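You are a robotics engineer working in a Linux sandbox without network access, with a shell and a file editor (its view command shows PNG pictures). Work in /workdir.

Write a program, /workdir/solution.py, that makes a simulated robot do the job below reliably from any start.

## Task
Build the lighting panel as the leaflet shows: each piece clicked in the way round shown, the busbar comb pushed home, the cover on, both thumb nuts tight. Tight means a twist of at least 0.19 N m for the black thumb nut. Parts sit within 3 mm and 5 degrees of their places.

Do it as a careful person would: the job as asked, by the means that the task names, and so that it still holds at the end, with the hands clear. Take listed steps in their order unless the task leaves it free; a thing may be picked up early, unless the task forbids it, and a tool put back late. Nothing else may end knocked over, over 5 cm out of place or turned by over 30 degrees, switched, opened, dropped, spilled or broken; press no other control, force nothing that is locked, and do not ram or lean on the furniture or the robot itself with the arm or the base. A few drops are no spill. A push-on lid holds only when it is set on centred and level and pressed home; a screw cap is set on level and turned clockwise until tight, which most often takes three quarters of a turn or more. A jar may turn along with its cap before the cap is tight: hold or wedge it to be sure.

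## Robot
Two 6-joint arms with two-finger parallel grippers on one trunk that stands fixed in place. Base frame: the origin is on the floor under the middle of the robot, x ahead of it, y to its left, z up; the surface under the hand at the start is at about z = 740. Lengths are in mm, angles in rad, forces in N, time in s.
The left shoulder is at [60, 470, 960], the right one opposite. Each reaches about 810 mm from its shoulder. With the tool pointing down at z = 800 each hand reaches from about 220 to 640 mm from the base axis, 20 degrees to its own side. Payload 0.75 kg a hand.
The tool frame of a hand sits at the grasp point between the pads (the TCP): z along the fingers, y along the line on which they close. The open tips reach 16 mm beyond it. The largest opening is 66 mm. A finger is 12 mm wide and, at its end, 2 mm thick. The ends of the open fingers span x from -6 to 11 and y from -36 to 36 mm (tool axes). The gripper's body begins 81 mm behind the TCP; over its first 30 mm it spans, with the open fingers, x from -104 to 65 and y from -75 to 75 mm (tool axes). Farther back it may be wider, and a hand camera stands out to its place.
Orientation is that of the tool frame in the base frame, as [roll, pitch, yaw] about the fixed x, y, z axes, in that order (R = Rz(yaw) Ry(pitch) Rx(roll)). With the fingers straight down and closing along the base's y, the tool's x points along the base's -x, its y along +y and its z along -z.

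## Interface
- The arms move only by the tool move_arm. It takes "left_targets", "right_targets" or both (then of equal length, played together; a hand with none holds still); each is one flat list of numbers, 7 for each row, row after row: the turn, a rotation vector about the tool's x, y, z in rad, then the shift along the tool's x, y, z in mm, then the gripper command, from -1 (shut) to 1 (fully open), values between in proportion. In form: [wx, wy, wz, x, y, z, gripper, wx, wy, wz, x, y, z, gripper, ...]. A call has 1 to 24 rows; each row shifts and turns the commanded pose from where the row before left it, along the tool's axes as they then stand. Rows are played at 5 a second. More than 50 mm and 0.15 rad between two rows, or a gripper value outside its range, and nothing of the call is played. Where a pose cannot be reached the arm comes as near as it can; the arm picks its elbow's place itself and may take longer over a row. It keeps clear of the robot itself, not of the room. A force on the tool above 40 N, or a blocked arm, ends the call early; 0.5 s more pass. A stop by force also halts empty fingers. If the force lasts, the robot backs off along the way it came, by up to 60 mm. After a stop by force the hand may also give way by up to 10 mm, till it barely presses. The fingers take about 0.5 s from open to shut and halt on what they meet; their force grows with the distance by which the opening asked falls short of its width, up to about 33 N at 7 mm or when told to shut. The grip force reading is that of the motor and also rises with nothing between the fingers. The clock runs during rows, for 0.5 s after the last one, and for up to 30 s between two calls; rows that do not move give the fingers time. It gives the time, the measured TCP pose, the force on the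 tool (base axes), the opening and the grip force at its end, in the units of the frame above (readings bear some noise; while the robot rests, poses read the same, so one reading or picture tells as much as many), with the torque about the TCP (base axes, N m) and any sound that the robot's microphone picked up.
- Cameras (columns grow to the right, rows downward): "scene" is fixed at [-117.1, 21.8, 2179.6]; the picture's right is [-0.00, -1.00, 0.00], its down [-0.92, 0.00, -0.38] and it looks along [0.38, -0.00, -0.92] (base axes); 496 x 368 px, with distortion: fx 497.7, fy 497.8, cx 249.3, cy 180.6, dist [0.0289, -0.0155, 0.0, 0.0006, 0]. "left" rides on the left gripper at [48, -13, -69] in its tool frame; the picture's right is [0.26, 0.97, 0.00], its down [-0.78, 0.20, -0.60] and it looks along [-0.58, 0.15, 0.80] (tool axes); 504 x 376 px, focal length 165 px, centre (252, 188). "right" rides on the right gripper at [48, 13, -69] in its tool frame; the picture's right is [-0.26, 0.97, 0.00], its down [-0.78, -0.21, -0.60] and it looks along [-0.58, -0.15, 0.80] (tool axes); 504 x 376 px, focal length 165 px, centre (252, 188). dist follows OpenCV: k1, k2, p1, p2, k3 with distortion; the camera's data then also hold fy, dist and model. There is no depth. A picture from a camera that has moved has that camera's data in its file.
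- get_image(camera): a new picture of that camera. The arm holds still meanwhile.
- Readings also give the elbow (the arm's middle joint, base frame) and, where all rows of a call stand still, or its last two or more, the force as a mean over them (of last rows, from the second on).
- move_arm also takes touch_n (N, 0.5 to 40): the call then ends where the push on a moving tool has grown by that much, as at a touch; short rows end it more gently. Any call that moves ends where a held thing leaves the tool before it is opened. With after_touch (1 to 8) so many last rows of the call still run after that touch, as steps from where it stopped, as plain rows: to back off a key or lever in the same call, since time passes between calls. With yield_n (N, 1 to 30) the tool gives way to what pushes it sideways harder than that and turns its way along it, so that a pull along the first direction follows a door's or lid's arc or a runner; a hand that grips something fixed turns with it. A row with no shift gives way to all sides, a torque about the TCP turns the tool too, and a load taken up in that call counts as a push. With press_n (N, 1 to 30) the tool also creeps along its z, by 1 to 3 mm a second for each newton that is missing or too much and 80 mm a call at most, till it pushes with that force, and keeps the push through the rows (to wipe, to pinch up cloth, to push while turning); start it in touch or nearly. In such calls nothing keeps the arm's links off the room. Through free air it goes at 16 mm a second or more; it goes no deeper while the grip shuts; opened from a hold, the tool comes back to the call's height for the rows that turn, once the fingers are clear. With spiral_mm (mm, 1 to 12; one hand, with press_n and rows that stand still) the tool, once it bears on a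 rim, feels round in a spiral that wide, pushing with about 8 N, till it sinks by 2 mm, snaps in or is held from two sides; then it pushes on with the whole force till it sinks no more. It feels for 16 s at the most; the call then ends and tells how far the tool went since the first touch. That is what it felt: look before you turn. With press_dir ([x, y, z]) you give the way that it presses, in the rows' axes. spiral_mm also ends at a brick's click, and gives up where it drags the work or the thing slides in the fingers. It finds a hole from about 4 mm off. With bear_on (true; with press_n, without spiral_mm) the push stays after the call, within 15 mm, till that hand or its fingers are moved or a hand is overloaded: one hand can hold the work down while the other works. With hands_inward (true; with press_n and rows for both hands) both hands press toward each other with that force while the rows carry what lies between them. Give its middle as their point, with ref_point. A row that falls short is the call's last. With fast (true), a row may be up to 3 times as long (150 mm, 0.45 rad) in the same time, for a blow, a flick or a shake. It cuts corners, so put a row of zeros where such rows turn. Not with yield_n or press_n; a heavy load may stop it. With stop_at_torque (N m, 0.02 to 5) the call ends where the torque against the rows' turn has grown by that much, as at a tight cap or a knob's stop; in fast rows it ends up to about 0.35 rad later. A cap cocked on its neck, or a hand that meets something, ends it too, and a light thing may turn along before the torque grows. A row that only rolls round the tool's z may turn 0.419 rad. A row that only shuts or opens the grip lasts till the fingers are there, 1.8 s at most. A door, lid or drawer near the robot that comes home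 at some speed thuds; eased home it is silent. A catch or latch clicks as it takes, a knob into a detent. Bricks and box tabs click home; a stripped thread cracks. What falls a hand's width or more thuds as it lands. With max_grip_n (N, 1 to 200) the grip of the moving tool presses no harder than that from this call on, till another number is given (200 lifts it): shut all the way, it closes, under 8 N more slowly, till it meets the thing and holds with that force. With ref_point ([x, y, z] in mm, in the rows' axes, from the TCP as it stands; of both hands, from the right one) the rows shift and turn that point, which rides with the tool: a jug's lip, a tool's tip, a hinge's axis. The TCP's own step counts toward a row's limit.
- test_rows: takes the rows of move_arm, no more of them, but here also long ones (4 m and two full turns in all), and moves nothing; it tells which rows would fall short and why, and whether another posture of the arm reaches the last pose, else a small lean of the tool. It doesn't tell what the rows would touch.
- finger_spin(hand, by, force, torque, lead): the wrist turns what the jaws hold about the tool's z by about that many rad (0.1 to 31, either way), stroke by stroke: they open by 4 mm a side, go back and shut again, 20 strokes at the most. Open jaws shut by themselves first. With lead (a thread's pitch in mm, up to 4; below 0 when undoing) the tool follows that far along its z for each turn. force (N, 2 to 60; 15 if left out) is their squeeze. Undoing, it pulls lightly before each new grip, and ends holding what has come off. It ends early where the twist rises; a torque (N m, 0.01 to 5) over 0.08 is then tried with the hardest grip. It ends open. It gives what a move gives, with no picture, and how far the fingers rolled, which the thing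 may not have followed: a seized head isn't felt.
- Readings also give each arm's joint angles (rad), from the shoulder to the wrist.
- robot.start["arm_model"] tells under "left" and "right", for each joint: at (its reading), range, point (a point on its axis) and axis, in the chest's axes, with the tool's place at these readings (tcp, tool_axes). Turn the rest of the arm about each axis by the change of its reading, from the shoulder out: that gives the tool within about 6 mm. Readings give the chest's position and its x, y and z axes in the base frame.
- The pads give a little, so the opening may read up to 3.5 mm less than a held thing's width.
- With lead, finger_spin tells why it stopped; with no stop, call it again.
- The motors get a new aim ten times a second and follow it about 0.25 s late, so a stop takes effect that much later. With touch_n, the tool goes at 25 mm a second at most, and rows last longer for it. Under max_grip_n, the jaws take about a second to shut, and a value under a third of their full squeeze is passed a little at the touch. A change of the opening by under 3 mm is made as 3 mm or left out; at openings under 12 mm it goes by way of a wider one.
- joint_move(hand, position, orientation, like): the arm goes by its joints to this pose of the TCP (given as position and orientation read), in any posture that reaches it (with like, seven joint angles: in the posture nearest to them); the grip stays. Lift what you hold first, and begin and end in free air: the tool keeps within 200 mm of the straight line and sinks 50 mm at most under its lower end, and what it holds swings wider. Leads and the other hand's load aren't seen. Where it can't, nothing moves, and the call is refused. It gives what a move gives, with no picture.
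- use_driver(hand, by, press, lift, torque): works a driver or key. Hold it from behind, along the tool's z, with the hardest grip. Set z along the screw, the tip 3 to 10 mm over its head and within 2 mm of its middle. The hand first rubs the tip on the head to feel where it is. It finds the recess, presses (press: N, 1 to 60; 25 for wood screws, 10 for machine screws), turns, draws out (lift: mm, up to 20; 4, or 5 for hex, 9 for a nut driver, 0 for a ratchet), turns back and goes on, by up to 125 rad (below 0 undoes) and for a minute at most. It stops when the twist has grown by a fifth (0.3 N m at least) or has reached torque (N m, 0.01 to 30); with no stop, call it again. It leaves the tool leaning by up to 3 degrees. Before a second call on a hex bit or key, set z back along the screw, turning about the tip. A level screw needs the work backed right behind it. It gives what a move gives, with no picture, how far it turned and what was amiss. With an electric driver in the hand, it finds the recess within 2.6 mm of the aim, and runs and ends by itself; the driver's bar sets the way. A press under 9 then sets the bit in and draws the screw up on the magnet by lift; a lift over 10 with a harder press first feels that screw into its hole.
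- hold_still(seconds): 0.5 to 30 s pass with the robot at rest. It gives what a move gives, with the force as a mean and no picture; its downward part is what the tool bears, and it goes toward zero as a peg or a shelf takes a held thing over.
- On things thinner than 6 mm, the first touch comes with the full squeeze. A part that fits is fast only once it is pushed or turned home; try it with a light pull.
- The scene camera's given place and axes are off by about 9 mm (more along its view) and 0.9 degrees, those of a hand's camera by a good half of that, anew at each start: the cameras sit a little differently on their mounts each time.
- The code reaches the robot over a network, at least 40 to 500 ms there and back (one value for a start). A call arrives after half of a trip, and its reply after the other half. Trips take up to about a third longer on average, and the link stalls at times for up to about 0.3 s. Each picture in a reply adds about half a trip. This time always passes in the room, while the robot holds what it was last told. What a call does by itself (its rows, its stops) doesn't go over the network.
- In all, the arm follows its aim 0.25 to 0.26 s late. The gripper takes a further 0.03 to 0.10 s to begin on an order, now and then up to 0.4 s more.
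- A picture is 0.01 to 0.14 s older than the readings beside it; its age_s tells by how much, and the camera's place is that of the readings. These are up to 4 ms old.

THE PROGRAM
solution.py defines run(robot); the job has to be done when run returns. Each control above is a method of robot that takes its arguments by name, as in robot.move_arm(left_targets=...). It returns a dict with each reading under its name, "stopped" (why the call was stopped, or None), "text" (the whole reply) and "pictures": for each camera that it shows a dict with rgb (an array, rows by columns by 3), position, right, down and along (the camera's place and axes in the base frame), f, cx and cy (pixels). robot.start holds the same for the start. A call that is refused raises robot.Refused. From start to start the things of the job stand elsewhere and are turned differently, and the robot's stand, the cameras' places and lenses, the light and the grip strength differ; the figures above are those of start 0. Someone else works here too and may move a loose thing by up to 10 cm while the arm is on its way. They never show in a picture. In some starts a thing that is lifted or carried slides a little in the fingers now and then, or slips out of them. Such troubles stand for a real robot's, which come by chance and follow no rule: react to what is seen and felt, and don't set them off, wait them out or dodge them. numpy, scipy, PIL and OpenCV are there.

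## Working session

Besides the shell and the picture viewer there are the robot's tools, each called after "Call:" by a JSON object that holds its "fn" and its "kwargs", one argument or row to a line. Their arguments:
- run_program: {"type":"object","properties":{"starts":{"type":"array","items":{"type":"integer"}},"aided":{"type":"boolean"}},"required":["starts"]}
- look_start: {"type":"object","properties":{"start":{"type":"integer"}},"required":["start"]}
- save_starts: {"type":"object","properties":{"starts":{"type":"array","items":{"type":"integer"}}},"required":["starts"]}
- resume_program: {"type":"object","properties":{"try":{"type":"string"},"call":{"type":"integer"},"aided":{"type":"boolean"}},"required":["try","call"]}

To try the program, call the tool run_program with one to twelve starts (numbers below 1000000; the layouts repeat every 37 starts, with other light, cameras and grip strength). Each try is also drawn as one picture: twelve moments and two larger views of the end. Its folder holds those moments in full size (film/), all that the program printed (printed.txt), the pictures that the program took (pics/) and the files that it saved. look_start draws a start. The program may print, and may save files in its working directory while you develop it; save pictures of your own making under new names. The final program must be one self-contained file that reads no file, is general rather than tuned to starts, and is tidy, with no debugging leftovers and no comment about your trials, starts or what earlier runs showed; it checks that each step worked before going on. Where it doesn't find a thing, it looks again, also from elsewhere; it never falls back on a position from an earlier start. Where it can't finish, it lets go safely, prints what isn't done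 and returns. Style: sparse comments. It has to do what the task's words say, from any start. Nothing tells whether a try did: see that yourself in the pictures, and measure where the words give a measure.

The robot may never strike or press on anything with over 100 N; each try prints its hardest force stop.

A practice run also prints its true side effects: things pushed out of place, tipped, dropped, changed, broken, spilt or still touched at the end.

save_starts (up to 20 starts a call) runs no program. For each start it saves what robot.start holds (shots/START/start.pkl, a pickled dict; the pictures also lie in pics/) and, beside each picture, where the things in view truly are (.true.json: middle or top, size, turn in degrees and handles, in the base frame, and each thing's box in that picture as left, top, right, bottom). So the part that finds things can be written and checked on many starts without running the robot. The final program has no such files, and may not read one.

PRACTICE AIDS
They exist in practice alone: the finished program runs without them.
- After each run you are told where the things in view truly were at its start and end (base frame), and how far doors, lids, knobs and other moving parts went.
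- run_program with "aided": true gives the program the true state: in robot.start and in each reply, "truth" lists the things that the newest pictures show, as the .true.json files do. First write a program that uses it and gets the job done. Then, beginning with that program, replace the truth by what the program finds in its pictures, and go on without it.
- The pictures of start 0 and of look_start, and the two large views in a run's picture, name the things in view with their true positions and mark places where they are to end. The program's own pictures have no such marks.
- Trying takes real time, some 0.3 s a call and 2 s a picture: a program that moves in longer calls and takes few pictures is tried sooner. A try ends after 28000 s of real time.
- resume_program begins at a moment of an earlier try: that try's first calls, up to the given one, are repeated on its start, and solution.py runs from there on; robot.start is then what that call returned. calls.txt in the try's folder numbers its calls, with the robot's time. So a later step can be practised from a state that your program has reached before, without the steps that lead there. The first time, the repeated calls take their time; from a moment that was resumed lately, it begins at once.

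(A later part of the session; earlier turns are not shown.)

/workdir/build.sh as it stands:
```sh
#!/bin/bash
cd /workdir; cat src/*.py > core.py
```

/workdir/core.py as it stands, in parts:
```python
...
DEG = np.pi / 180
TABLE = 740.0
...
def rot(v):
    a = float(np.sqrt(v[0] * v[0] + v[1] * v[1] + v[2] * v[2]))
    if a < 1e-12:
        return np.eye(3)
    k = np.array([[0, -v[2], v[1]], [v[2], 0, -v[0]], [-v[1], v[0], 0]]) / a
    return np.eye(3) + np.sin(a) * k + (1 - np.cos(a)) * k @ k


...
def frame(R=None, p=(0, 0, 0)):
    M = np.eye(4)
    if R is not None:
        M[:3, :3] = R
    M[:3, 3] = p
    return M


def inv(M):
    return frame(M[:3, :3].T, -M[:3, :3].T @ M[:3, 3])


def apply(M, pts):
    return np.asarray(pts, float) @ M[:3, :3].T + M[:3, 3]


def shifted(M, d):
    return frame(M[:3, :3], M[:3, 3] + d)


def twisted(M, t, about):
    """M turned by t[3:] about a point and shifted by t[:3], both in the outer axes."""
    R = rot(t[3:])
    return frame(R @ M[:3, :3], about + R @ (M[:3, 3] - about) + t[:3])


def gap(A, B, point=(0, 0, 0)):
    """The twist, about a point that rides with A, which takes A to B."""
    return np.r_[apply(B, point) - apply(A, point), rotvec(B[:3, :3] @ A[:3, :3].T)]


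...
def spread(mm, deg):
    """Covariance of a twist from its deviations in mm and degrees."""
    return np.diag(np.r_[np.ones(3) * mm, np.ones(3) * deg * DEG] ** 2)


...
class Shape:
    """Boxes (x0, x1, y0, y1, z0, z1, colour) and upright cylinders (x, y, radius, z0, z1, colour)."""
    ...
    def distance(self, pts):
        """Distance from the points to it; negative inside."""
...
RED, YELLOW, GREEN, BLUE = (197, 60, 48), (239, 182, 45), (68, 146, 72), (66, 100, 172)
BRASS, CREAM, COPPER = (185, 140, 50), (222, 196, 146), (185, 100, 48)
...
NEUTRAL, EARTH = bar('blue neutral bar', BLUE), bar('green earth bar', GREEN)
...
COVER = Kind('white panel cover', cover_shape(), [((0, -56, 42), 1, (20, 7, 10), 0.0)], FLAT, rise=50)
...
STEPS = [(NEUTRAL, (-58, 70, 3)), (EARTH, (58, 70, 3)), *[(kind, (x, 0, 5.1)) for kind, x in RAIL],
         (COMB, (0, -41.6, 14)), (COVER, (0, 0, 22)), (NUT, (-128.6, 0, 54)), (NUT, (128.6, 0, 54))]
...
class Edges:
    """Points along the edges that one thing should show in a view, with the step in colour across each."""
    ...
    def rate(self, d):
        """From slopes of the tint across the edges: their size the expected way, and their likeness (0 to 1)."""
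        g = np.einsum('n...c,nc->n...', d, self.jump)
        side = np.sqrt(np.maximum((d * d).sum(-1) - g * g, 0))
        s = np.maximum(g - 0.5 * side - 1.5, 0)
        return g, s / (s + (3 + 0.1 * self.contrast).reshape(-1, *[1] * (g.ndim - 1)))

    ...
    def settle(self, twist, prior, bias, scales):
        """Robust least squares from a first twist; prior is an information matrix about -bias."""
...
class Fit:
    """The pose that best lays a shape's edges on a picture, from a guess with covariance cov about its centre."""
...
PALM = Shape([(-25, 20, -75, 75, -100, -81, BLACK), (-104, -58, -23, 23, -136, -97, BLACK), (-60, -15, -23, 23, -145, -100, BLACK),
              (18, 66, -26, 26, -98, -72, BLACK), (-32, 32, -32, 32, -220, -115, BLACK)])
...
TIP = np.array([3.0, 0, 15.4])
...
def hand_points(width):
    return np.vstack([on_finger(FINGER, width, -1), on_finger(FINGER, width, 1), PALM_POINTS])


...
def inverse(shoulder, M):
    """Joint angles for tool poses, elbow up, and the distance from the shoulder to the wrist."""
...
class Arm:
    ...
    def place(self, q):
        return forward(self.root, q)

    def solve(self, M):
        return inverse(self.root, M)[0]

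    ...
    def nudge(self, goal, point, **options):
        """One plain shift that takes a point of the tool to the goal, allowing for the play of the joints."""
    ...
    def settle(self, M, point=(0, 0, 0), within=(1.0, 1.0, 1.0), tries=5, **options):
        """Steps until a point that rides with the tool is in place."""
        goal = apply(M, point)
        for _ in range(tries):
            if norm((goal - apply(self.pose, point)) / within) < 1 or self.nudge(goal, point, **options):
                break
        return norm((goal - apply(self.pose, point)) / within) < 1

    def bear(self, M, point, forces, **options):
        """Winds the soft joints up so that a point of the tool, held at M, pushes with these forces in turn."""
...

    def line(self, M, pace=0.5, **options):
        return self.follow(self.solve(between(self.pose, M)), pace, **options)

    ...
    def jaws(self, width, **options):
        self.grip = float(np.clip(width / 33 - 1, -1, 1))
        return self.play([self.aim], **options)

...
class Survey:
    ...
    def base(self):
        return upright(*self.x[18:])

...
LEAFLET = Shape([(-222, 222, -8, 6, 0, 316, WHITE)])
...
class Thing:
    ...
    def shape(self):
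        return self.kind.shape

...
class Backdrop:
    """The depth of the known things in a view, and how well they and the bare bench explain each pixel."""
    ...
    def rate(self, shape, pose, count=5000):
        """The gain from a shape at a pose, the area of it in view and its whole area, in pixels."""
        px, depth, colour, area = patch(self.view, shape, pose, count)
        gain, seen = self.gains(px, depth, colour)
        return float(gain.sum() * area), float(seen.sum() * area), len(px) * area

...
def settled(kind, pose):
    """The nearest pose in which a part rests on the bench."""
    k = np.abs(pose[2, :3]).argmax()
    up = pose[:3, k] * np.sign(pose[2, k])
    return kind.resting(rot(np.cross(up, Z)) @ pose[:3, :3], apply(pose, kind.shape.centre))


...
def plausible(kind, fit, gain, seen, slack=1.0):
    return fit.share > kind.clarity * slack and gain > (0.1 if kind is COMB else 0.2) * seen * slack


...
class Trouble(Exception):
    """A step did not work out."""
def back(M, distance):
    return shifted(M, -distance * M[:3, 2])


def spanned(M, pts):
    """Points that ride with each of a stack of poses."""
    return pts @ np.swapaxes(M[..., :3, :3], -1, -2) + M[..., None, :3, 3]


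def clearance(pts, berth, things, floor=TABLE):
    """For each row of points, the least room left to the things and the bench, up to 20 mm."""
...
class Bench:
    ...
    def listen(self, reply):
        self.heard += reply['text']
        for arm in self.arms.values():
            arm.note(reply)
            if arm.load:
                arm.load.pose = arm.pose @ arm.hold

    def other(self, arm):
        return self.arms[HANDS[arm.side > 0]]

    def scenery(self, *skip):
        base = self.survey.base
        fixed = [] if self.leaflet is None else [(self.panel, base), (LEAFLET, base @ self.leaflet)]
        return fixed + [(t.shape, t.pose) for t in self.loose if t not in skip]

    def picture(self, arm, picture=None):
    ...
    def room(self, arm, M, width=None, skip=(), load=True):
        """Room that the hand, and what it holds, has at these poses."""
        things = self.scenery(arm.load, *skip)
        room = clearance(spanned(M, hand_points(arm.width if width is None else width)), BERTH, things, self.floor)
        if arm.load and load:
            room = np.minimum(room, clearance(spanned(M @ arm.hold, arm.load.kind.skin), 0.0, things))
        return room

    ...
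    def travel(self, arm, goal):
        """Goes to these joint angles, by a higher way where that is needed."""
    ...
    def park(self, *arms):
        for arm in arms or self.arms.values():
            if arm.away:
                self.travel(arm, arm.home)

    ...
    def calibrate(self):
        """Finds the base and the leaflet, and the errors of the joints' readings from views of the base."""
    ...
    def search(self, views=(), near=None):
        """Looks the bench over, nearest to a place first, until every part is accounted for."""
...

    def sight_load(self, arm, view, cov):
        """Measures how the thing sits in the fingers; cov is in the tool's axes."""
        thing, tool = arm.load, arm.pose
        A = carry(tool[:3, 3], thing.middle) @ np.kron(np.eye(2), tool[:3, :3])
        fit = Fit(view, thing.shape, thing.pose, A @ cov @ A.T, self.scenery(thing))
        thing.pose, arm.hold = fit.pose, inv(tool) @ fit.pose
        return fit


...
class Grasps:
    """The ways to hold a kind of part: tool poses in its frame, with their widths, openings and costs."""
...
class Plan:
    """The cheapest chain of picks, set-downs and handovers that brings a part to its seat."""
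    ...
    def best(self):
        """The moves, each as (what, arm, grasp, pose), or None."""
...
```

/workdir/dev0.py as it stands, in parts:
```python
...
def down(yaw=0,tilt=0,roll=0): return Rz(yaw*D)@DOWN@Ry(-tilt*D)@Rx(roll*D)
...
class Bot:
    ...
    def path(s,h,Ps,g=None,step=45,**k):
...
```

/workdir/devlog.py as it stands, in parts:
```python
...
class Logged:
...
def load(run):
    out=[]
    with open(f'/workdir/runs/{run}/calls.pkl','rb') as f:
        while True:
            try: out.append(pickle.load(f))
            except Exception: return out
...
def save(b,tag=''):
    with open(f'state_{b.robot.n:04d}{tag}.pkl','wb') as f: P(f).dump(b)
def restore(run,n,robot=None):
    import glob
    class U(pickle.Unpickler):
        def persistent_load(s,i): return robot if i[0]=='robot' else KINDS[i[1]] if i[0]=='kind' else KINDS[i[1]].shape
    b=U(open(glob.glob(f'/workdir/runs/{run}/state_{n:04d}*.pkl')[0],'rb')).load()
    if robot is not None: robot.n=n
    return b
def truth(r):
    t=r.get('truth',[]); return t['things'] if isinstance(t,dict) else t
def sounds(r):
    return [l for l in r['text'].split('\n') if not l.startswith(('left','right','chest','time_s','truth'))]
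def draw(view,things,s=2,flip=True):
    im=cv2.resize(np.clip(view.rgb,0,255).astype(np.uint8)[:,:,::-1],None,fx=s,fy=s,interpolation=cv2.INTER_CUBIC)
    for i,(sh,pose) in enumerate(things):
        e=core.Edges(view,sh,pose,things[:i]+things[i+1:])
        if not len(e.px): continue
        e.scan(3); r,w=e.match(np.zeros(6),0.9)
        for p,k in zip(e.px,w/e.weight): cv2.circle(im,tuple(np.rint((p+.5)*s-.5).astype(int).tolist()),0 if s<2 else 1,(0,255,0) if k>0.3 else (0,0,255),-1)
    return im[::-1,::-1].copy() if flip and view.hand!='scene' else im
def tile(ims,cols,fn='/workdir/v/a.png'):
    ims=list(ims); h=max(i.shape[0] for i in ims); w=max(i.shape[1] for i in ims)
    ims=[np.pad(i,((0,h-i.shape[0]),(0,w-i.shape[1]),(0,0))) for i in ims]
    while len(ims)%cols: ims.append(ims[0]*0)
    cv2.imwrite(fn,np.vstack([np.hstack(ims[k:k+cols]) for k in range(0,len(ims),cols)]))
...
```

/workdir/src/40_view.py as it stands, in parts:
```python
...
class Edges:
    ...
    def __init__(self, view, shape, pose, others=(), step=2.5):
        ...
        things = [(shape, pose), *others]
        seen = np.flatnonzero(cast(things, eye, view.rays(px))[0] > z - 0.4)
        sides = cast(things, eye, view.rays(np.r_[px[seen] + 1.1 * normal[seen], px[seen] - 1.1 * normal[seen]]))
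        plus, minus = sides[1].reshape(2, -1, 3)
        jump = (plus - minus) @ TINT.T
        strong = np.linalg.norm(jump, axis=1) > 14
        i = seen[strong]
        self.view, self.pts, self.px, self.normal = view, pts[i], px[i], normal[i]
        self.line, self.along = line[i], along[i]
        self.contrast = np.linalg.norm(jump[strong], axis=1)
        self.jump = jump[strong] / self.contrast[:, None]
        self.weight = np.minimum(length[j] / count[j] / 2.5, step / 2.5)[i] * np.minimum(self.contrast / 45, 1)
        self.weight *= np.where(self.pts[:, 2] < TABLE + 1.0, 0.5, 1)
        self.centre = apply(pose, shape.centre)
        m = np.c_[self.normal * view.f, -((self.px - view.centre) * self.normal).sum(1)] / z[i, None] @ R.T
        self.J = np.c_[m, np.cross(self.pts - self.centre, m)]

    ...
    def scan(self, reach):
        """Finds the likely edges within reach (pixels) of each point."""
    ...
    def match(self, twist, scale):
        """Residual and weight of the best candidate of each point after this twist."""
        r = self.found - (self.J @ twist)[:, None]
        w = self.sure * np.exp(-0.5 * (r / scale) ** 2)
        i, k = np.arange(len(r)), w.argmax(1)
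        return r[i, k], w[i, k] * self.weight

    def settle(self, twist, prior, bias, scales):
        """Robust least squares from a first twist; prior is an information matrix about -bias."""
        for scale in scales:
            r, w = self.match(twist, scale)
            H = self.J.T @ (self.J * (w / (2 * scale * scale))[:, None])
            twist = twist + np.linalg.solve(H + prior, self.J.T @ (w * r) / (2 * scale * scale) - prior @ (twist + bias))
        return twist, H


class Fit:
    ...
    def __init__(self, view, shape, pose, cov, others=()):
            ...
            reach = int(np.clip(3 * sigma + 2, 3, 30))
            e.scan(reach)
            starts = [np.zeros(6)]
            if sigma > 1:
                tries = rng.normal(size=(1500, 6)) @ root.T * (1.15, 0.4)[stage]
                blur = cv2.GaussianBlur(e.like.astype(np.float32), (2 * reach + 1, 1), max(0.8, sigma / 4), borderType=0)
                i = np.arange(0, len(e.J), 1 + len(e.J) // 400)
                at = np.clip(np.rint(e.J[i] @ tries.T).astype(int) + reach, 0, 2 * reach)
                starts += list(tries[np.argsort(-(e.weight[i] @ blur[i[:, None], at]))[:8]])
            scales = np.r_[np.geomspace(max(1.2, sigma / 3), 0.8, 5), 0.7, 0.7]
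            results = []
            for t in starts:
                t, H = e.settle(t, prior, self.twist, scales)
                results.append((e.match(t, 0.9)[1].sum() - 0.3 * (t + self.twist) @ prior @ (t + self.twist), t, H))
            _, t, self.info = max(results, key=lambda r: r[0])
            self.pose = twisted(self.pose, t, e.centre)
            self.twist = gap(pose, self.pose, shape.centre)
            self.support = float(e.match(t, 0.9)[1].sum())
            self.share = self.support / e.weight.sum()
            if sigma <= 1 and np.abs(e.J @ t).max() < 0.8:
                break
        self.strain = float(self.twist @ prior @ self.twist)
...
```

```bash
cd /workdir && python - <<'EOF'
import re
p='src/70_bench.py'; s=open(p).read()
s=s.replace('''        things = self.scenery(arm.load, *skip)
        room = clearance(spanned(M, hand_points''','''        things = self.scenery(arm.load, *skip) + [(PALM, self.other(arm).pose)]
        room = clearance(spanned(M, hand_points''')
s=s.replace('''    def sight_load(self, arm, view, cov):''','''    def take_stock(self):
        """Finds the base and all the parts."""
        self.search(self.calibrate())
        self.open_up()

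    def open_up(self):
        self.floor = TABLE
        self.used = np.vstack([apply(pose, shape.corners)[:, :2] for shape, pose in self.scenery() if shape is not LEAFLET]).tolist()

    def sight_load(self, arm, view, cov):''')
open(p,'w').write(s)
p='src/50_arm.py'; s=open(p).read()
s=s.replace('''    def line(self, M, pace=0.5''','''    def relax(self):
        """Unwinds the joints where they stand."""
        return self.bear(self.pose, TIP, [np.zeros(3)], rest=1)

    def line(self, M, pace=0.5''')
open(p,'w').write(s)
EOF
cat > src/90_job.py <<'EOF'
# ---------------------------------------------------------------- handling

ON_BENCH = spread((4, 4, 1.2), (0.4, 0.4, 3))
IN_HAND = spread((1.5, 0.7, 1.5), (1, 3, 1.5))
SLID = spread((5, 1, 5), (2, 10, 4))


def say(*words):
    print(*[np.round(w, 1) if isinstance(w, np.ndarray) else round(w, 2) if isinstance(w, float) else w for w in words])


def six(t):
    return np.r_[t[:3], t[3:] / DEG]


class Hands:
    """Picking up, handing over and setting down."""

    def __init__(self, bench):
        self.bench, self.grasps = bench, {}

    def ways(self, kind):
        if kind not in self.grasps:
            self.grasps[kind] = Grasps(kind)
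        return self.grasps[kind]

    def close_in(self, arm, thing, g, pose):
        """Moves in from behind a grasp and shuts the fingers; gives the part's pose in the tool's frame."""
        ways = self.ways(thing.kind)
        G = ways.pose[g]
        M = pose @ G
        arm.line(back(M, 17))
        arm.settle(back(M, 15), TIP, 3.0, 2)
        arm.settle(M, TIP, 1.3, 3)
        say('   in', six(gap(M, arm.pose, TIP)))
        hold = inv(arm.pose) @ pose
        hold[1, 3] -= apply(hold, G[:3, 3])[1]
        arm.jaws(0, rest=1)
        say('   width', arm.width, ways.width[g])
        if not -4.5 < arm.width - ways.width[g] < 3:
            arm.jaws(ways.opening[g], rest=1)
            arm.line(back(M, 45))
            raise Trouble('the fingers missed the %s' % thing.kind.name)
        return hold

    def take(self, arm, thing, g, pose):
        bench, ways, kind = self.bench, self.ways(thing.kind), thing.kind
        bench.park(bench.other(arm))
        arm.grip = 1.0
        bench.travel(arm, arm.solve(back(pose @ ways.pose[g], 45)))
        view = bench.picture(arm)
        backdrop = Backdrop(view, bench.scenery(thing))
        fit = Fit(view, thing.shape, pose, ON_BENCH, bench.scenery(thing))
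        gain, seen, whole = backdrop.rate(thing.shape, fit.pose)
        say('   look', fit.share, gain / max(seen, 1), seen / max(whole, 1), six(fit.twist))
        SHOW.append((view, [(thing.shape, fit.pose)]))
        if not plausible(kind, fit, gain, seen, 0.7):
            raise Trouble('the %s is not where it was' % kind.name)
        arm.grip = ways.opening[g] / 33 - 1
        arm.hold = self.close_in(arm, thing, g, fit.pose)
        arm.load, arm.grasp = thing, g
        arm.line(shifted(arm.pose, Z * 28))
        self.inspect(arm)

    def inspect(self, arm, cov=IN_HAND):
        """Measures how the part sits in the fingers, and gives the view."""
        view = self.bench.picture(arm)
        fit = self.bench.sight_load(arm, view, cov)
        say('   held', fit.share, six(fit.twist), arm.width)
        SHOW.append((view, [(arm.load.shape, fit.pose)]))
        return view

    def carry(self, arm, pose):
        M = pose @ inv(arm.hold)
        if arm.room(M) < 0:
            raise Trouble('the %s cannot be carried there' % arm.load.kind.name)
        self.bench.travel(arm, arm.solve(M))
        return self.inspect(arm)

    def release(self, arm, opening):
        arm.relax()
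        arm.load = None
        arm.jaws(opening, rest=1)
        arm.line(back(arm.pose, 42))

    def lay(self, arm, thing, g, pose):
        self.bench.park(self.bench.other(arm))
        self.carry(arm, shifted(pose, Z * 22))
        M, middle = pose @ inv(arm.hold), apply(arm.hold, thing.shape.centre)
        arm.line(shifted(M, Z * 5))
        for depth in (1, 3, 5):
            goal = apply(shifted(M, -Z * depth), middle)
            arm.nudge(np.r_[apply(arm.pose, middle)[:2], goal[2]], middle)
            say('   down', depth, six(gap(M, arm.pose, middle)), arm.force)
            if apply(arm.pose, middle)[2] > goal[2] + 1.5:
                break
        self.release(arm, self.ways(thing.kind).opening[g])
        thing.pose = settled(thing.kind, thing.pose)

    def receive(self, arm, thing, g, pose):
        bench, ways, giver = self.bench, self.ways(thing.kind), self.bench.other(arm)
        bench.park(arm)
        self.carry(giver, pose)
        arm.grip = ways.opening[g] / 33 - 1
        bench.travel(arm, arm.solve(back(thing.pose @ ways.pose[g], 45)))
        arm.hold = self.close_in(arm, thing, g, thing.pose)
        arm.load, arm.grasp = thing, g
        self.release(giver, ways.opening[giver.grasp])
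        bench.park(giver)
        self.inspect(arm, SLID)


SHOW = []
EOF
./build.sh
cat > solution.py <<'EOF'
import sys; sys.path.insert(0,'/workdir')
from core import *
from devlog import *
import core
def run(robot):
    robot=Logged(robot); b=restore('023_start0',105,robot); b.open_up(); H=Hands(b)
    try:
        kind,at=STEPS[0]; th=[t for t in b.loose if t.kind is kind][0]
        moves=Plan(b,th,H.ways(kind),b.survey.base@frame(p=at)).best()
        for what,arm,g,pose in moves:
            say(what,arm.hand,g,robot.n)
            if what=='fit': H.carry(arm,shifted(pose,Z*20)); break
            {'take':H.take,'set':H.lay,'pass':H.receive}[what](arm,th,g,pose)
        save(b); print('call',robot.n)
    except Exception: traceback.print_exc(file=sys.stdout); print(sounds(robot.last))
    tile([draw(v,t,1) for v,t in core.SHOW],3)
EOF
```

```text
(no output)
```

Call:
{"fn": "resume_program", "kwargs": {
  "try": "023_start0",
  "call": 105,
  "aided": true
}}

```text
start 0: the program ran to its end; ended at 496 s after 42 calls; force stops 0; side effects: lb neutral is still touched; picture: runs/024_start0/film.png
truly, at the start (base frame, mm): busbar comb middle [332.0, 77.0, 748.0], turned 89.0 degrees; white panel cover middle [408.0, 410.0, 766.0], turned -91.0 degrees; blue neutral bar middle [574.0, 322.0, 748.0], turned -150.0 degrees; green earth bar middle [698.0, 419.0, 748.0], turned -154.0 degrees; red main switch middle [504.0, -431.0, 758.0], turned 16.0 degrees; black earth leakage trip middle [407.0, -116.0, 758.0], turned -13.0 degrees; green breaker middle [367.0, -265.0, 778.0], turned -91.0 degrees; green breaker middle [597.0, -148.0, 778.0], turned -80.0 degrees; yellow breaker middle [398.0, -327.0, 778.0], turned -68.0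 degrees; blue breaker middle [334.0, -210.0, 778.0], turned -81.0 degrees; blue breaker middle [521.0, -268.0, 778.0], turned -107.0 degrees; grey time switch middle [634.0, -293.0, 758.0], turned -170.0 degrees; white blanking piece middle [320.0, -61.0, 749.0], turned -166.0 degrees; black end stop middle [636.0, -68.0, 745.0], turned -52.0 degrees; black thumb nut middle [766.0, -360.0, 748.0], turned 75.0 degrees; black thumb nut middle [555.0, -335.0, 748.0], turned 175.0 degrees
truly, at the end (base frame, mm): busbar comb middle [332.0, 77.0, 748.0], turned 89.0 degrees; white panel cover middle [374.0, 470.0, 766.0], turned -94.0 degrees; blue neutral bar middle [543.0, 132.0, 777.0], turned 89.0 degrees; green earth bar middle [698.0, 419.0, 748.0], turned -154.0 degrees; red main switch middle [504.0, -431.0, 758.0], turned 16.0 degrees; black earth leakage trip middle [407.0, -116.0, 758.0], turned -13.0 degrees; green breaker middle [367.0, -265.0, 778.0], turned -91.0 degrees; green breaker middle [597.0, -148.0, 778.0], turned -80.0 degrees; yellow breaker middle [398.0, -327.0, 778.0], turned -68.0 degrees; blue breaker middle [334.0, -210.0, 778.0], turned -81.0 degrees; blue breaker middle [521.0, -268.0, 778.0], turned -107.0 degrees; grey time switch middle [634.0, -293.0, 758.0], turned -170.0 degrees; white blanking piece middle [320.0, -61.0, 749.0], turned -166.0 degrees; black end stop middle [636.0, -68.0, 745.0], turned -52.0 degrees; black thumb nut middle [766.0, -360.0, 748.0], turned 75.0 degrees; black thumb nut middle [555.0, -335.0, 748.0], turned 175.0 degrees
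take left 245 105
   look 0.65 0.76 1.0 [-2.8 -0.2 -1.2  0.  -0.1 -0.3]
   in [-0.2 -0.4  0.  -0.1  0.2 -0.1]
   width 25.1 26.0
   held 0.67 [-0.4 -0.  -0.3 -0.7 -1.3  0.6] 25.1
pass right 343 114
   held 0.63 [-0.1 -0.1 -0.3  0.1  1.  -0.8] 25.1
   in [-0.   1.   0.7 -0.3  0.1  0.3]
   width 25.1 26.0
   held 0.54 [-0.   2.5 -1.9  1.3 -0.8  0.1] 25.1
pass left 141 131
   held 0.51 [-0.1  0.   0.2 -0.2  0.4 -0.3] 25.1
   in [ 0.4  0.5 -0.7 -0.  -0.  -0.3]
   width 14.9 16.0
   held 0.47 [ 0.2 -2.  -1.3 -3.7 -0.1  1.1] 14.9
fit left 141 145
   held 0.51 [-1.5 -3.1 -5.4  2.7 -0.1 -0.9] 14.9
call 147
```

View /workdir/v/a.png

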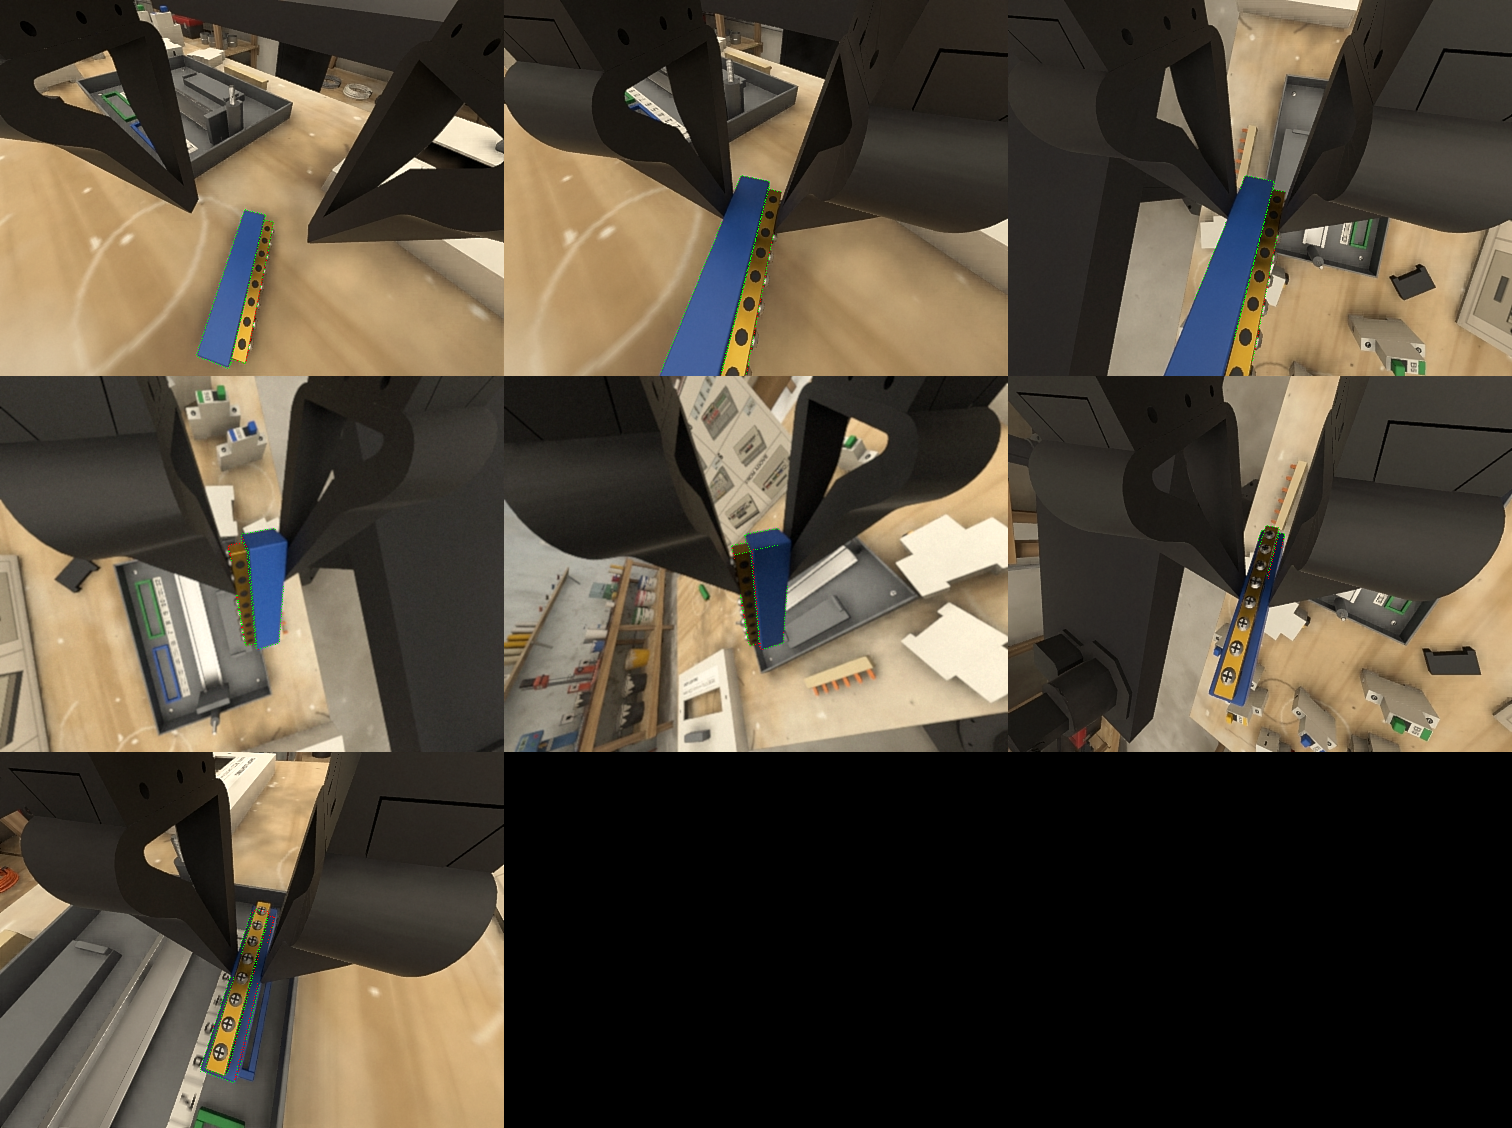

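View /workdir/runs/024_start0/film.png

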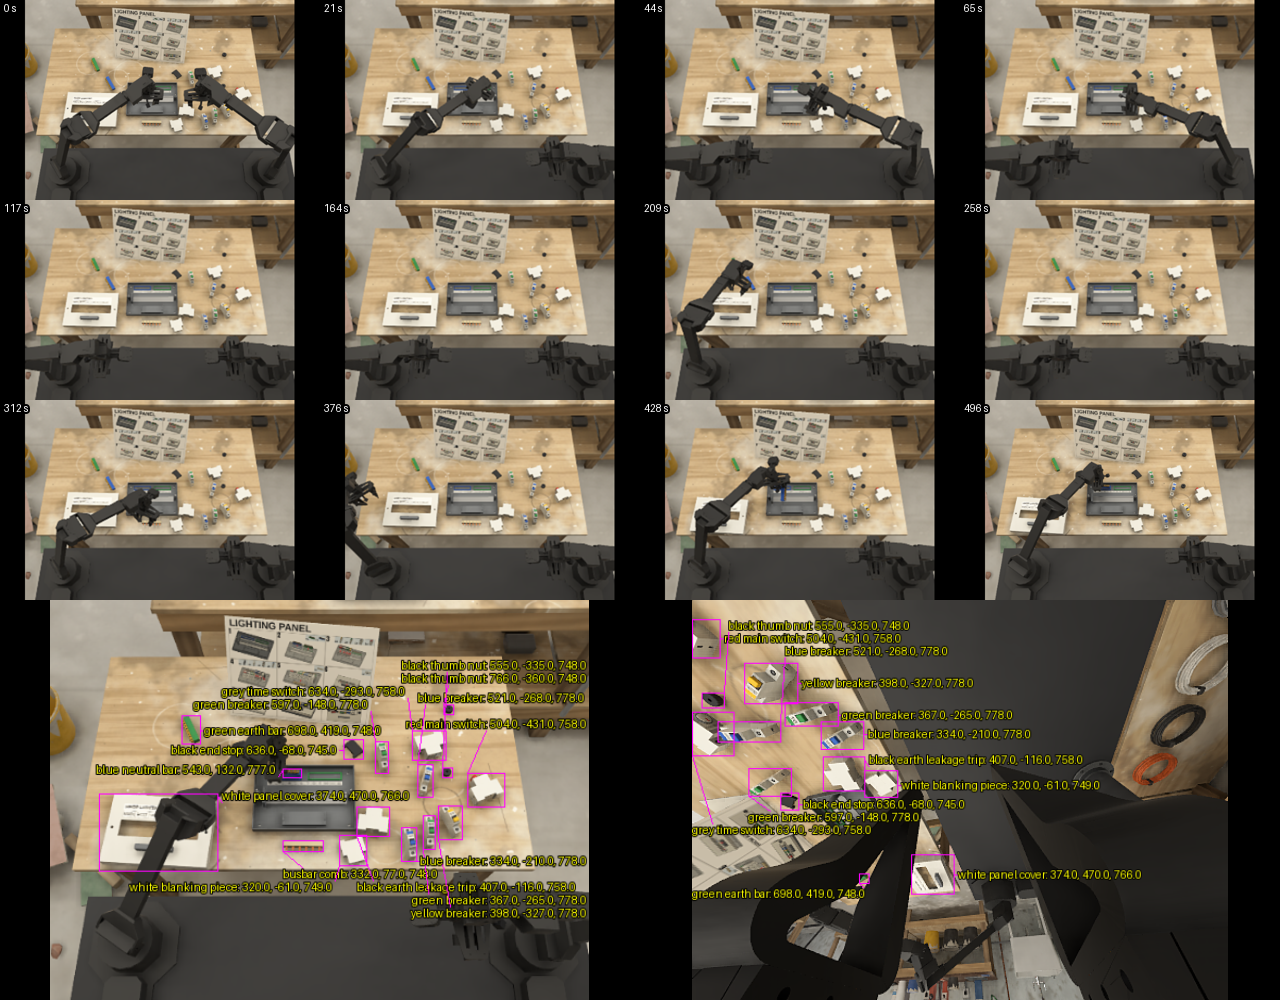

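```bash
cd /workdir && cat > tools/calls.py <<'EOF'
import sys; sys.path.insert(0,'/workdir')
from devlog import *
L=load(sys.argv[1]); off=int(sys.argv[2]); a,b=(int(sys.argv[3]),int(sys.argv[4])) if len(sys.argv)>3 else (0,9999)
for i,(n,k,r) in enumerate(L):
    if not a<=i+off<=b: continue
    h='left' if 'left_targets' in k or k.get('hand')=='left' or k.get('camera')=='left' else 'right'
    rows=len(k.get(h+'_targets',[]))//7
    print(i+off,n[:6],h[0],rows,'t%.0f'%r['time_s'],np.round(r.get(h+'_position',[0]),1),'F',np.round(r.get(h+'_ft_force',[0])),'w',r.get(h+'_width'),r.get('stopped') or '',' '.join(s for s in sounds(r) if s.strip() and not s.startswith(('picture','age')))[:200])
EOF
python tools/calls.py 024_start0 105; ls runs/024_start0 runs/024_start0/film
```

```text
105 start r 0 t407 [  56.7 -224.5 1114.2] F [ 1.  2. -1.] w 66.0  taken
106 move_a l 24 t413 [554.1 305.6 809.2] F [-5.  0.  2.] w 66.0  
107 move_a l 1 t414 [554.2 305.6 809.2] F [-5.  1.  1.] w 66.0  
runs/024_start0:
calls.pkl
calls.txt
film
film.png
pics
printed.txt
solution.py
state_0147.pkl

runs/024_start0/film:
00_0s.png
01_21s.png
02_44s.png
03_65s.png
04_117s.png
05_164s.png
06_209s.png
07_258s.png
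08_312s.png
09_376s.png
10_428s.png
11_496s.pngTraceback (most recent call last):
  File "/workdir/tools/calls.py", line 8, in <module>
    print(i+off,n[:6],h[0],rows,'t%.0f'%r['time_s'],np.round(r.get(h+'_position',[0]),1),'F',np.round(r.get(h+'_ft_force',[0])),'w',r.get(h+'_width'),r.get('stopped') or '',' '.join(s for s in sounds(r) if s.strip() and not s.startswith(('picture','age')))[:200])
                                        ~^^^^^^^^^^
KeyError: 'time_s'
```

```bash
cd /workdir && sed -i "s/'t%.0f'%r\['time_s'\]/'t%.0f'%r.get('time_s',0)/" tools/calls.py && python - <<'EOF'
from devlog import *
L=load('024_start0')
for i,(n,k,r) in enumerate(L[:8]):
    T=truth(r); c=[t for t in T if 'cover' in t['name']]
    print(105+i,n,r.get('time_s'),r.get('left_position'),[t['centre'] for t in c])
print(L[3][2].keys()); print(L[3][2]['text'][:600])
L=load('023_start0')
for i,(n,k,r) in list(enumerate(L))[-14:]:
    T=truth(r); c=[t for t in T if 'cover' in t['name']]
    print(i,n,r.get('time_s'),r.get('left_position'),[t['centre'] for t in c])
EOF
```

```text
105 start 406.6 [49.9, 220.0, 1117.7] [[408.0, 410.0, 766.0]]
106 move_arm 412.9 [554.1, 305.6, 809.2] [[374.0, 470.0, 766.0]]
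107 move_arm 413.7 [554.2, 305.6, 809.2] [[374.0, 470.0, 766.0]]
108 get_image None None [[374.0, 470.0, 766.0]]
109 move_arm 416.1 [551.4, 306.0, 780.0] [[374.0, 470.0, 766.0]]
110 move_arm 417.7 [551.3, 306.2, 763.7] [[374.0, 470.0, 766.0]]
111 move_arm 419.1 [550.5, 306.1, 762.4] [[374.0, 470.0, 766.0]]
112 move_arm 420.3 [551.0, 306.0, 762.0] [[374.0, 470.0, 766.0]]
dict_keys(['stopped', 'text', 'taken', 'truth', 'pictures'])
taken
92 get_image None None [[408.0, 410.0, 766.0]]
93 move_arm 368.3 [48.4, 220.9, 1114.8] [[408.0, 410.0, 766.0]]
94 move_arm 370.6 [48.3, 221.0, 1114.7] [[408.0, 410.0, 766.0]]
95 move_arm 376.0 [426.2, 604.9, 863.6] [[408.0, 410.0, 766.0]]
96 move_arm 377.0 [426.1, 604.8, 863.4] [[408.0, 410.0, 766.0]]
97 get_image None None [[408.0, 410.0, 766.0]]
98 move_arm 386.9 [50.1, 219.0, 1117.8] [[408.0, 410.0, 766.0]]
99 move_arm 387.9 [50.1, 219.1, 1117.8] [[408.0, 410.0, 766.0]]
100 move_arm 393.4 [49.9, 219.5, 1117.6] [[408.0, 410.0, 766.0]]
101 move_arm 394.4 [49.9, 219.5, 1117.6] [[408.0, 410.0, 766.0]]
102 get_image None None [[408.0, 410.0, 766.0]]
103 move_arm 405.5 [49.9, 220.1, 1117.5] [[408.0, 410.0, 766.0]]
104 move_arm 406.5 [49.9, 220.1, 1117.5] [[408.0, 410.0, 766.0]]
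105 get_image None None [[408.0, 410.0, 766.0]]
```

```bash
cd /workdir && python - <<'EOF'
from devlog import *
from core import *
L=load('024_start0'); b=restore('023_start0',105); arm=b.arms['left']; A=arm.aim
cov=[t for t in b.loose if t.kind is COVER][0]
for r in np.reshape(L[1][1]['left_targets'],(-1,7)):
    A=A@frame(rot(r[:3]),r[3:6]); M=arm.place(inverse(arm.shoulder,A)[0]+arm.offset)
    print(M[:3,3].round(), round(float(cov.shape.distance(apply(inv(cov.pose),apply(M,hand_points(66)))).min())),end=' | ')
print(L[1][2]['text'][:200], sounds(L[1][2]))
EOF
```

```text
[  60.  224. 1118.] 390 | [  80.  204. 1110.] 376 | [ 106.  183. 1100.] 360 | [ 134.  166. 1088.] 343 | [ 164.  152. 1075.] 327 | [ 195.  143. 1061.] 312 | [ 227.  137. 1046.] 297 | [ 258.  135. 1031.] 275 | [ 290.  136. 1015.] 253 | [321. 140. 998.] 233 | [351. 147. 981.] 214 | [380. 157. 963.] 193 | [407. 170. 945.] 171 | [434. 185. 927.] 148 | [458. 203. 908.] 124 | [481. 222. 889.] 102 | [502. 243. 870.] 82 | [521. 266. 851.] 62 | [536. 288. 833.] 49 | [543. 300. 824.] 45 | [547. 307. 818.] 44 | [549. 311. 815.] 43 | [549. 311. 815.] 43 | [549. 311. 815.] 43 | time_s: 412.9
left_position: [554.1, 305.6, 809.2]
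left_orientation: [3.079, -0.009, 0.605]
left_ft_force: [-4.6, 0.3, 1.6]
left_mean force: [-5.89, 1.45, 1.16]
left_torque: [0.05, 0.05, 0.03]
left_wi []
```

```bash
cd /workdir && cat > tools/z1.py <<'EOF'
import sys; sys.path.insert(0,'/workdir')
from devlog import *
from core import *
def wire(view,things,s=4,box=None):
    im=cv2.resize(np.clip(view.rgb,0,255).astype(np.uint8)[:,:,::-1],None,fx=s,fy=s,interpolation=cv2.INTER_CUBIC)
    for i,(sh,pose) in enumerate(things):
        e=Edges(view,sh,pose,things[:i]+things[i+1:])
        for p in e.px: cv2.circle(im,tuple(np.rint((p+.5)*s-.5).astype(int).tolist()),1,(0,255,0) if i==0 else (0,0,255),-1)
    if box is not None: im=im[box[1]*s:box[3]*s,box[0]*s:box[2]*s]
    return im[::-1,::-1].copy()
if __name__=='__main__':
    L=load('024_start0'); b=restore('024_start0',147); arm=b.arms['left']; th=arm.load
    v=b.picture(arm,L[-1][2]['pictures']['left'])
    p0=twisted(th.pose,-np.r_[-1.5,-3.1,-5.4,2.7*DEG,-.1*DEG,-.9*DEG],th.middle)
    tile([wire(v,[(th.shape,p)],4,(200,30,330,250)) for p in (p0,th.pose)]+[wire(v,[],4,(200,30,330,250))],3)
EOF
python tools/z1.py
```

```text
(no output)
```

View /workdir/v/a.png

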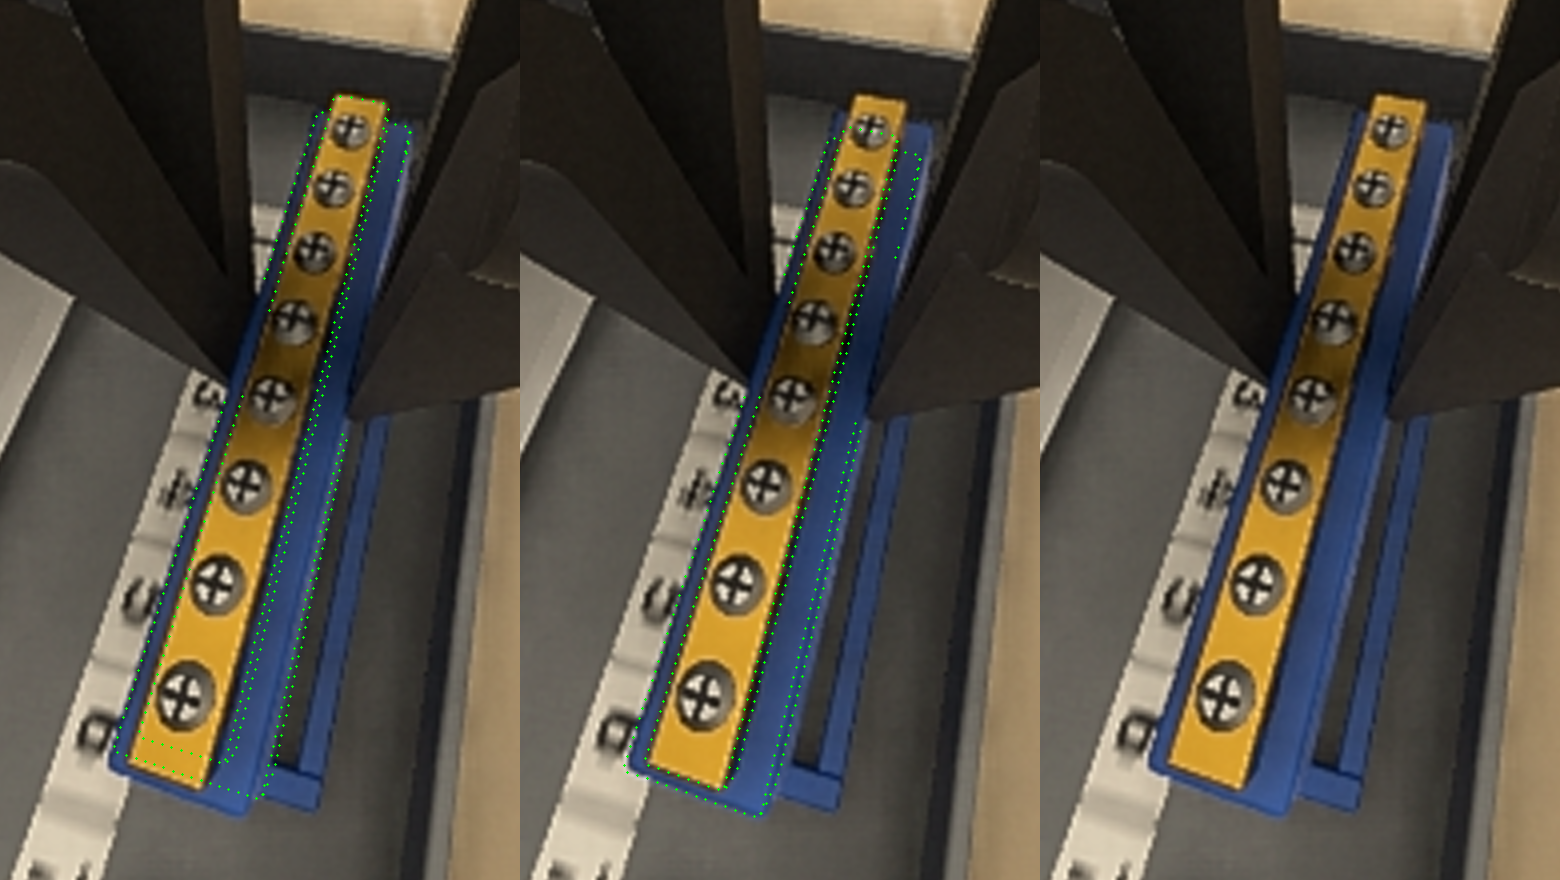

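```bash
cd /workdir && python - <<'EOF'
import json
d=json.load(open('shots/0/pics/000_scene.true.json')); d=d['things'] if isinstance(d,dict) else d
for t in d: print(t['name'],t.get('size'),t.get('tilt'),[k for k in t if k not in('name','size','centre','yaw','box','tilt')])
EOF
cat > tools/z2.py <<'EOF'
from z1 import *
L=load('024_start0'); b=restore('024_start0',147)
ims=[]
P=[(k['camera'],r['pictures'][k['camera']]) for n,k,r in L if n=='get_image']
for i in (1,3,5):
    h,p=P[i]; ims.append(cv2.resize(np.asarray(p['rgb'])[:220,170:350,::-1],None,fx=3,fy=3,interpolation=cv2.INTER_CUBIC)[::-1,::-1])
tile(ims,3)
EOF
cd tools && python z2.py
```

```text
busbar comb [107.0, 26.0, 17.0] 0 ['foot_top_z']
white panel cover [286.0, 196.0, 52.0] 0 ['foot_top_z']
blue neutral bar [90.0, 16.0, 26.0] 90 ['foot_top_z']
green earth bar [90.0, 16.0, 26.0] 90 ['foot_top_z']
red main switch [36.0, 82.0, 77.0] 90 ['foot_top_z']
black earth leakage trip [36.0, 82.0, 77.0] 90 ['foot_top_z']
green breaker [18.0, 82.0, 77.0] 0 ['foot_top_z']
green breaker [18.0, 82.0, 77.0] 0 ['foot_top_z']
yellow breaker [18.0, 82.0, 77.0] 0 ['foot_top_z']
blue breaker [18.0, 82.0, 77.0] 0 ['foot_top_z']
blue breaker [18.0, 82.0, 77.0] 0 ['foot_top_z']
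grey time switch [36.0, 82.0, 73.0] 90 ['foot_top_z']
white blanking piece [18.0, 64.0, 68.0] 90 ['foot_top_z']
black end stop [10.0, 52.0, 36.0] 90 ['foot_top_z']
black thumb nut [26.0, 26.0, 17.0] 0 ['foot_top_z']
black thumb nut [26.0, 26.0, 17.0] 0 ['foot_top_z']
```

View /workdir/v/a.png

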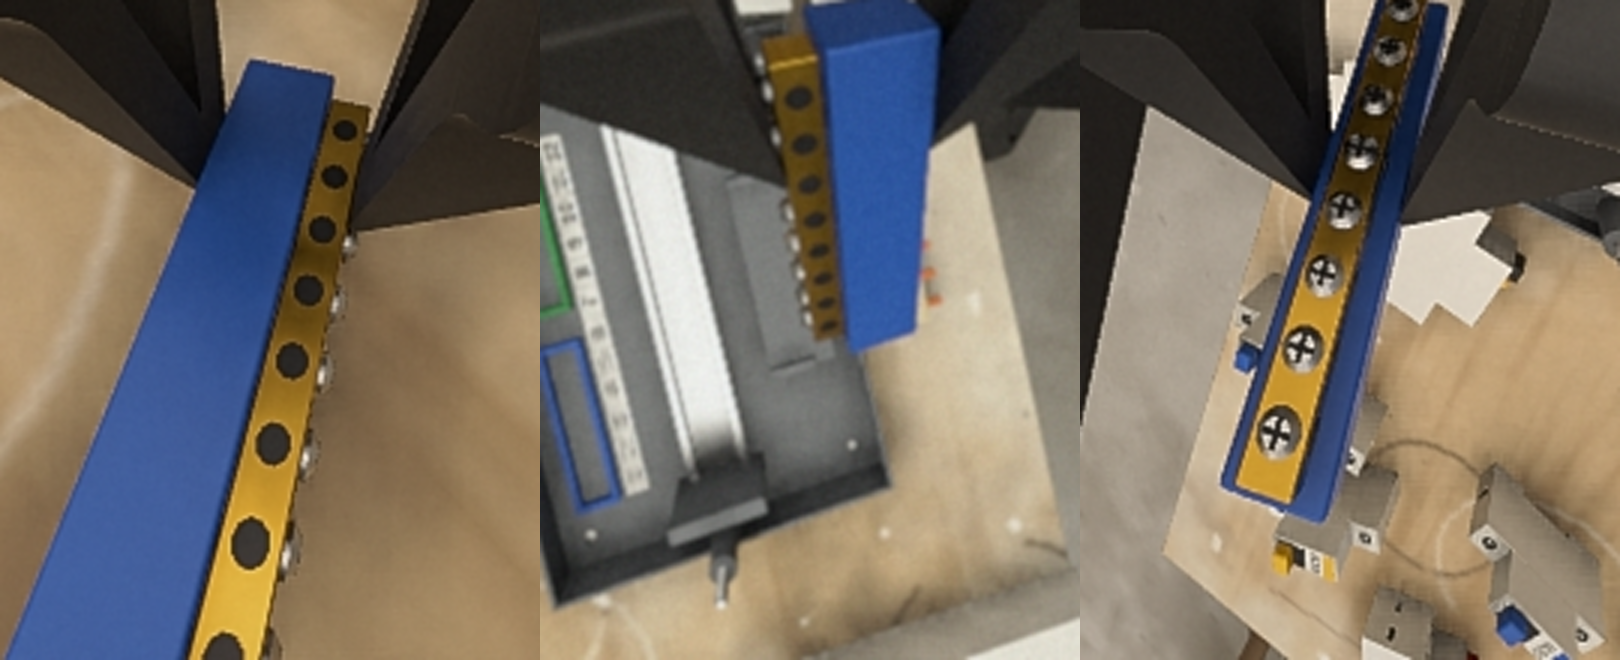

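```bash
cd /workdir && python - <<'EOF'
p='src/40_view.py'; s=open(p).read()
s=s.replace('''        self.line, self.along = line[i], along[i]
''','''        self.even = 1 / np.sqrt(1 + np.bincount(line[i], minlength=1)[line[i]] / 8)
''')
s=s.replace('''            r, w = self.match(twist, scale)
            H = self.J.T''','''            r, w = self.match(twist, scale)
            w = w * self.even
            H = self.J.T''')
s=s.replace("results.append((e.match(t, 0.9)[1].sum() - 0.3","results.append((e.match(t, 0.9)[1] @ e.even - 0.2")
s=s.replace("np.argsort(-(e.weight[i] @ blur[i[:, None], at]))","np.argsort(-((e.weight * e.even)[i] @ blur[i[:, None], at]))")
open(p,'w').write(s)
EOF
grep -n "\.line\b\|\.along\b" src/*.py; ./build.sh
cat > tools/z3.py <<'EOF'
from z1 import *
L=load('024_start0'); b=restore('024_start0',147)
V=[]; last=None
for n,k,r in L:
    if n=='get_image':
        b.listen(last); arm=b.arms[k['camera']]; V.append((b.picture(arm,r['pictures'][arm.hand]),arm.pose))
    else: last=r
def shape(x):
    bw,bl,bz,w,l,h,pitch,sr,sz=x
    return Shape([(-l,l,-w,w,0,h,BLUE),(-bl,bl,-bw,bw,h,bz,BRASS)],[(pitch*(k-3.5),0,sr,bz,bz+sz,(95,90,82)) for k in range(8)])
G=Grasps(NEUTRAL); x=np.array([4,42,26,8,45,18,10,2.8,0.3])
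poses=[T@inv(G.pose[g]) for (v,T),g in zip(V,(245,245,245,343,343,141,141))]; poses[0]=shifted(poses[0],45*V[0][1][:3,2])
def total(x,upd=False):
    s=shape(x); t=0
    for i,(v,T) in enumerate(V):
        f=Fit(v,s,poses[i],spread(3,3) if upd else spread(.5,.5),b.scenery(*b.loose)); e=f.edges; e.scan(3)
        f2=Edges(v,s,f.pose); f2.scan(3); t+=f2.match(np.zeros(6),0.6)[1]@f2.even/(f2.weight@f2.even)
        if upd: poses[i]=f.pose; print(round(f.share,2),end=' ')
    return t
total(x,True); best=total(x,True); print(best)
for it in range(3):
    for k in range(9):
        for d in np.array([.2,-.2])*(0.3 if k==6 else 1):
            while True:
                y=x.copy(); y[k]+=d; t=total(y)
                if t>best+0.003: x,best=y,t
                else: break
    total(x,True); best=total(x); print(best,x)
for p,(v,T),g in zip(poses,V,(245,245,245,343,343,141,141)): print(six(gap(inv(G.pose[g]),inv(T)@p,G.pose[g][:3,3])))
tile([wire(V[i][0],[(shape(x),poses[i])],3,(180,0,340,250)) for i in (1,3,6)],3)
EOF
cd tools && python z3.py
```

```text
src/90_job.py:32:        arm.line(back(M, 17))
src/90_job.py:42:            arm.line(back(M, 45))
src/90_job.py:62:        arm.line(shifted(arm.pose, Z * 28))
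src/90_job.py:84:        arm.line(back(arm.pose, 42))
src/90_job.py:90:        arm.line(shifted(M, Z * 5))
0.63 0.67 0.61 0.51 0.53 0.39 0.5 0.63 0.66 0.62 0.5 0.53 0.4 0.5 3.474913961400921
0.66 0.68 0.64 0.48 0.53 0.49 0.54 3.7748999087580386 [ 4.  42.2 26.   8.  45.  18.  10.   2.8 -0.1]
0.66 0.69 0.64 0.48 0.52 0.5 0.54 3.800131438526416 [ 4.  42.4 26.   8.  45.  18.  10.   2.8 -0.1]
0.66 0.69 0.64 0.49 0.52 0.5 0.54 3.8183650508735685 [ 4.  42.4 26.   8.  45.  18.  10.   2.4 -0.1]
[-3.33 -2.34 47.45 -1.49  1.64 -0.14]
[-1.08 -0.3   1.54 -3.    1.52 -0.77]
[-0.91 -0.65  1.67 -5.28  1.4  -0.72]
[-2.3  -0.55  4.24 -0.78  2.47 -0.26]
[-1.12 -0.1   3.26 -0.45  1.56 -0.07]
[ 2.24 -0.67  2.67  0.61  1.28 -1.34]
[ 3.75  0.56  4.17 -0.47 -3.93  0.78]
```

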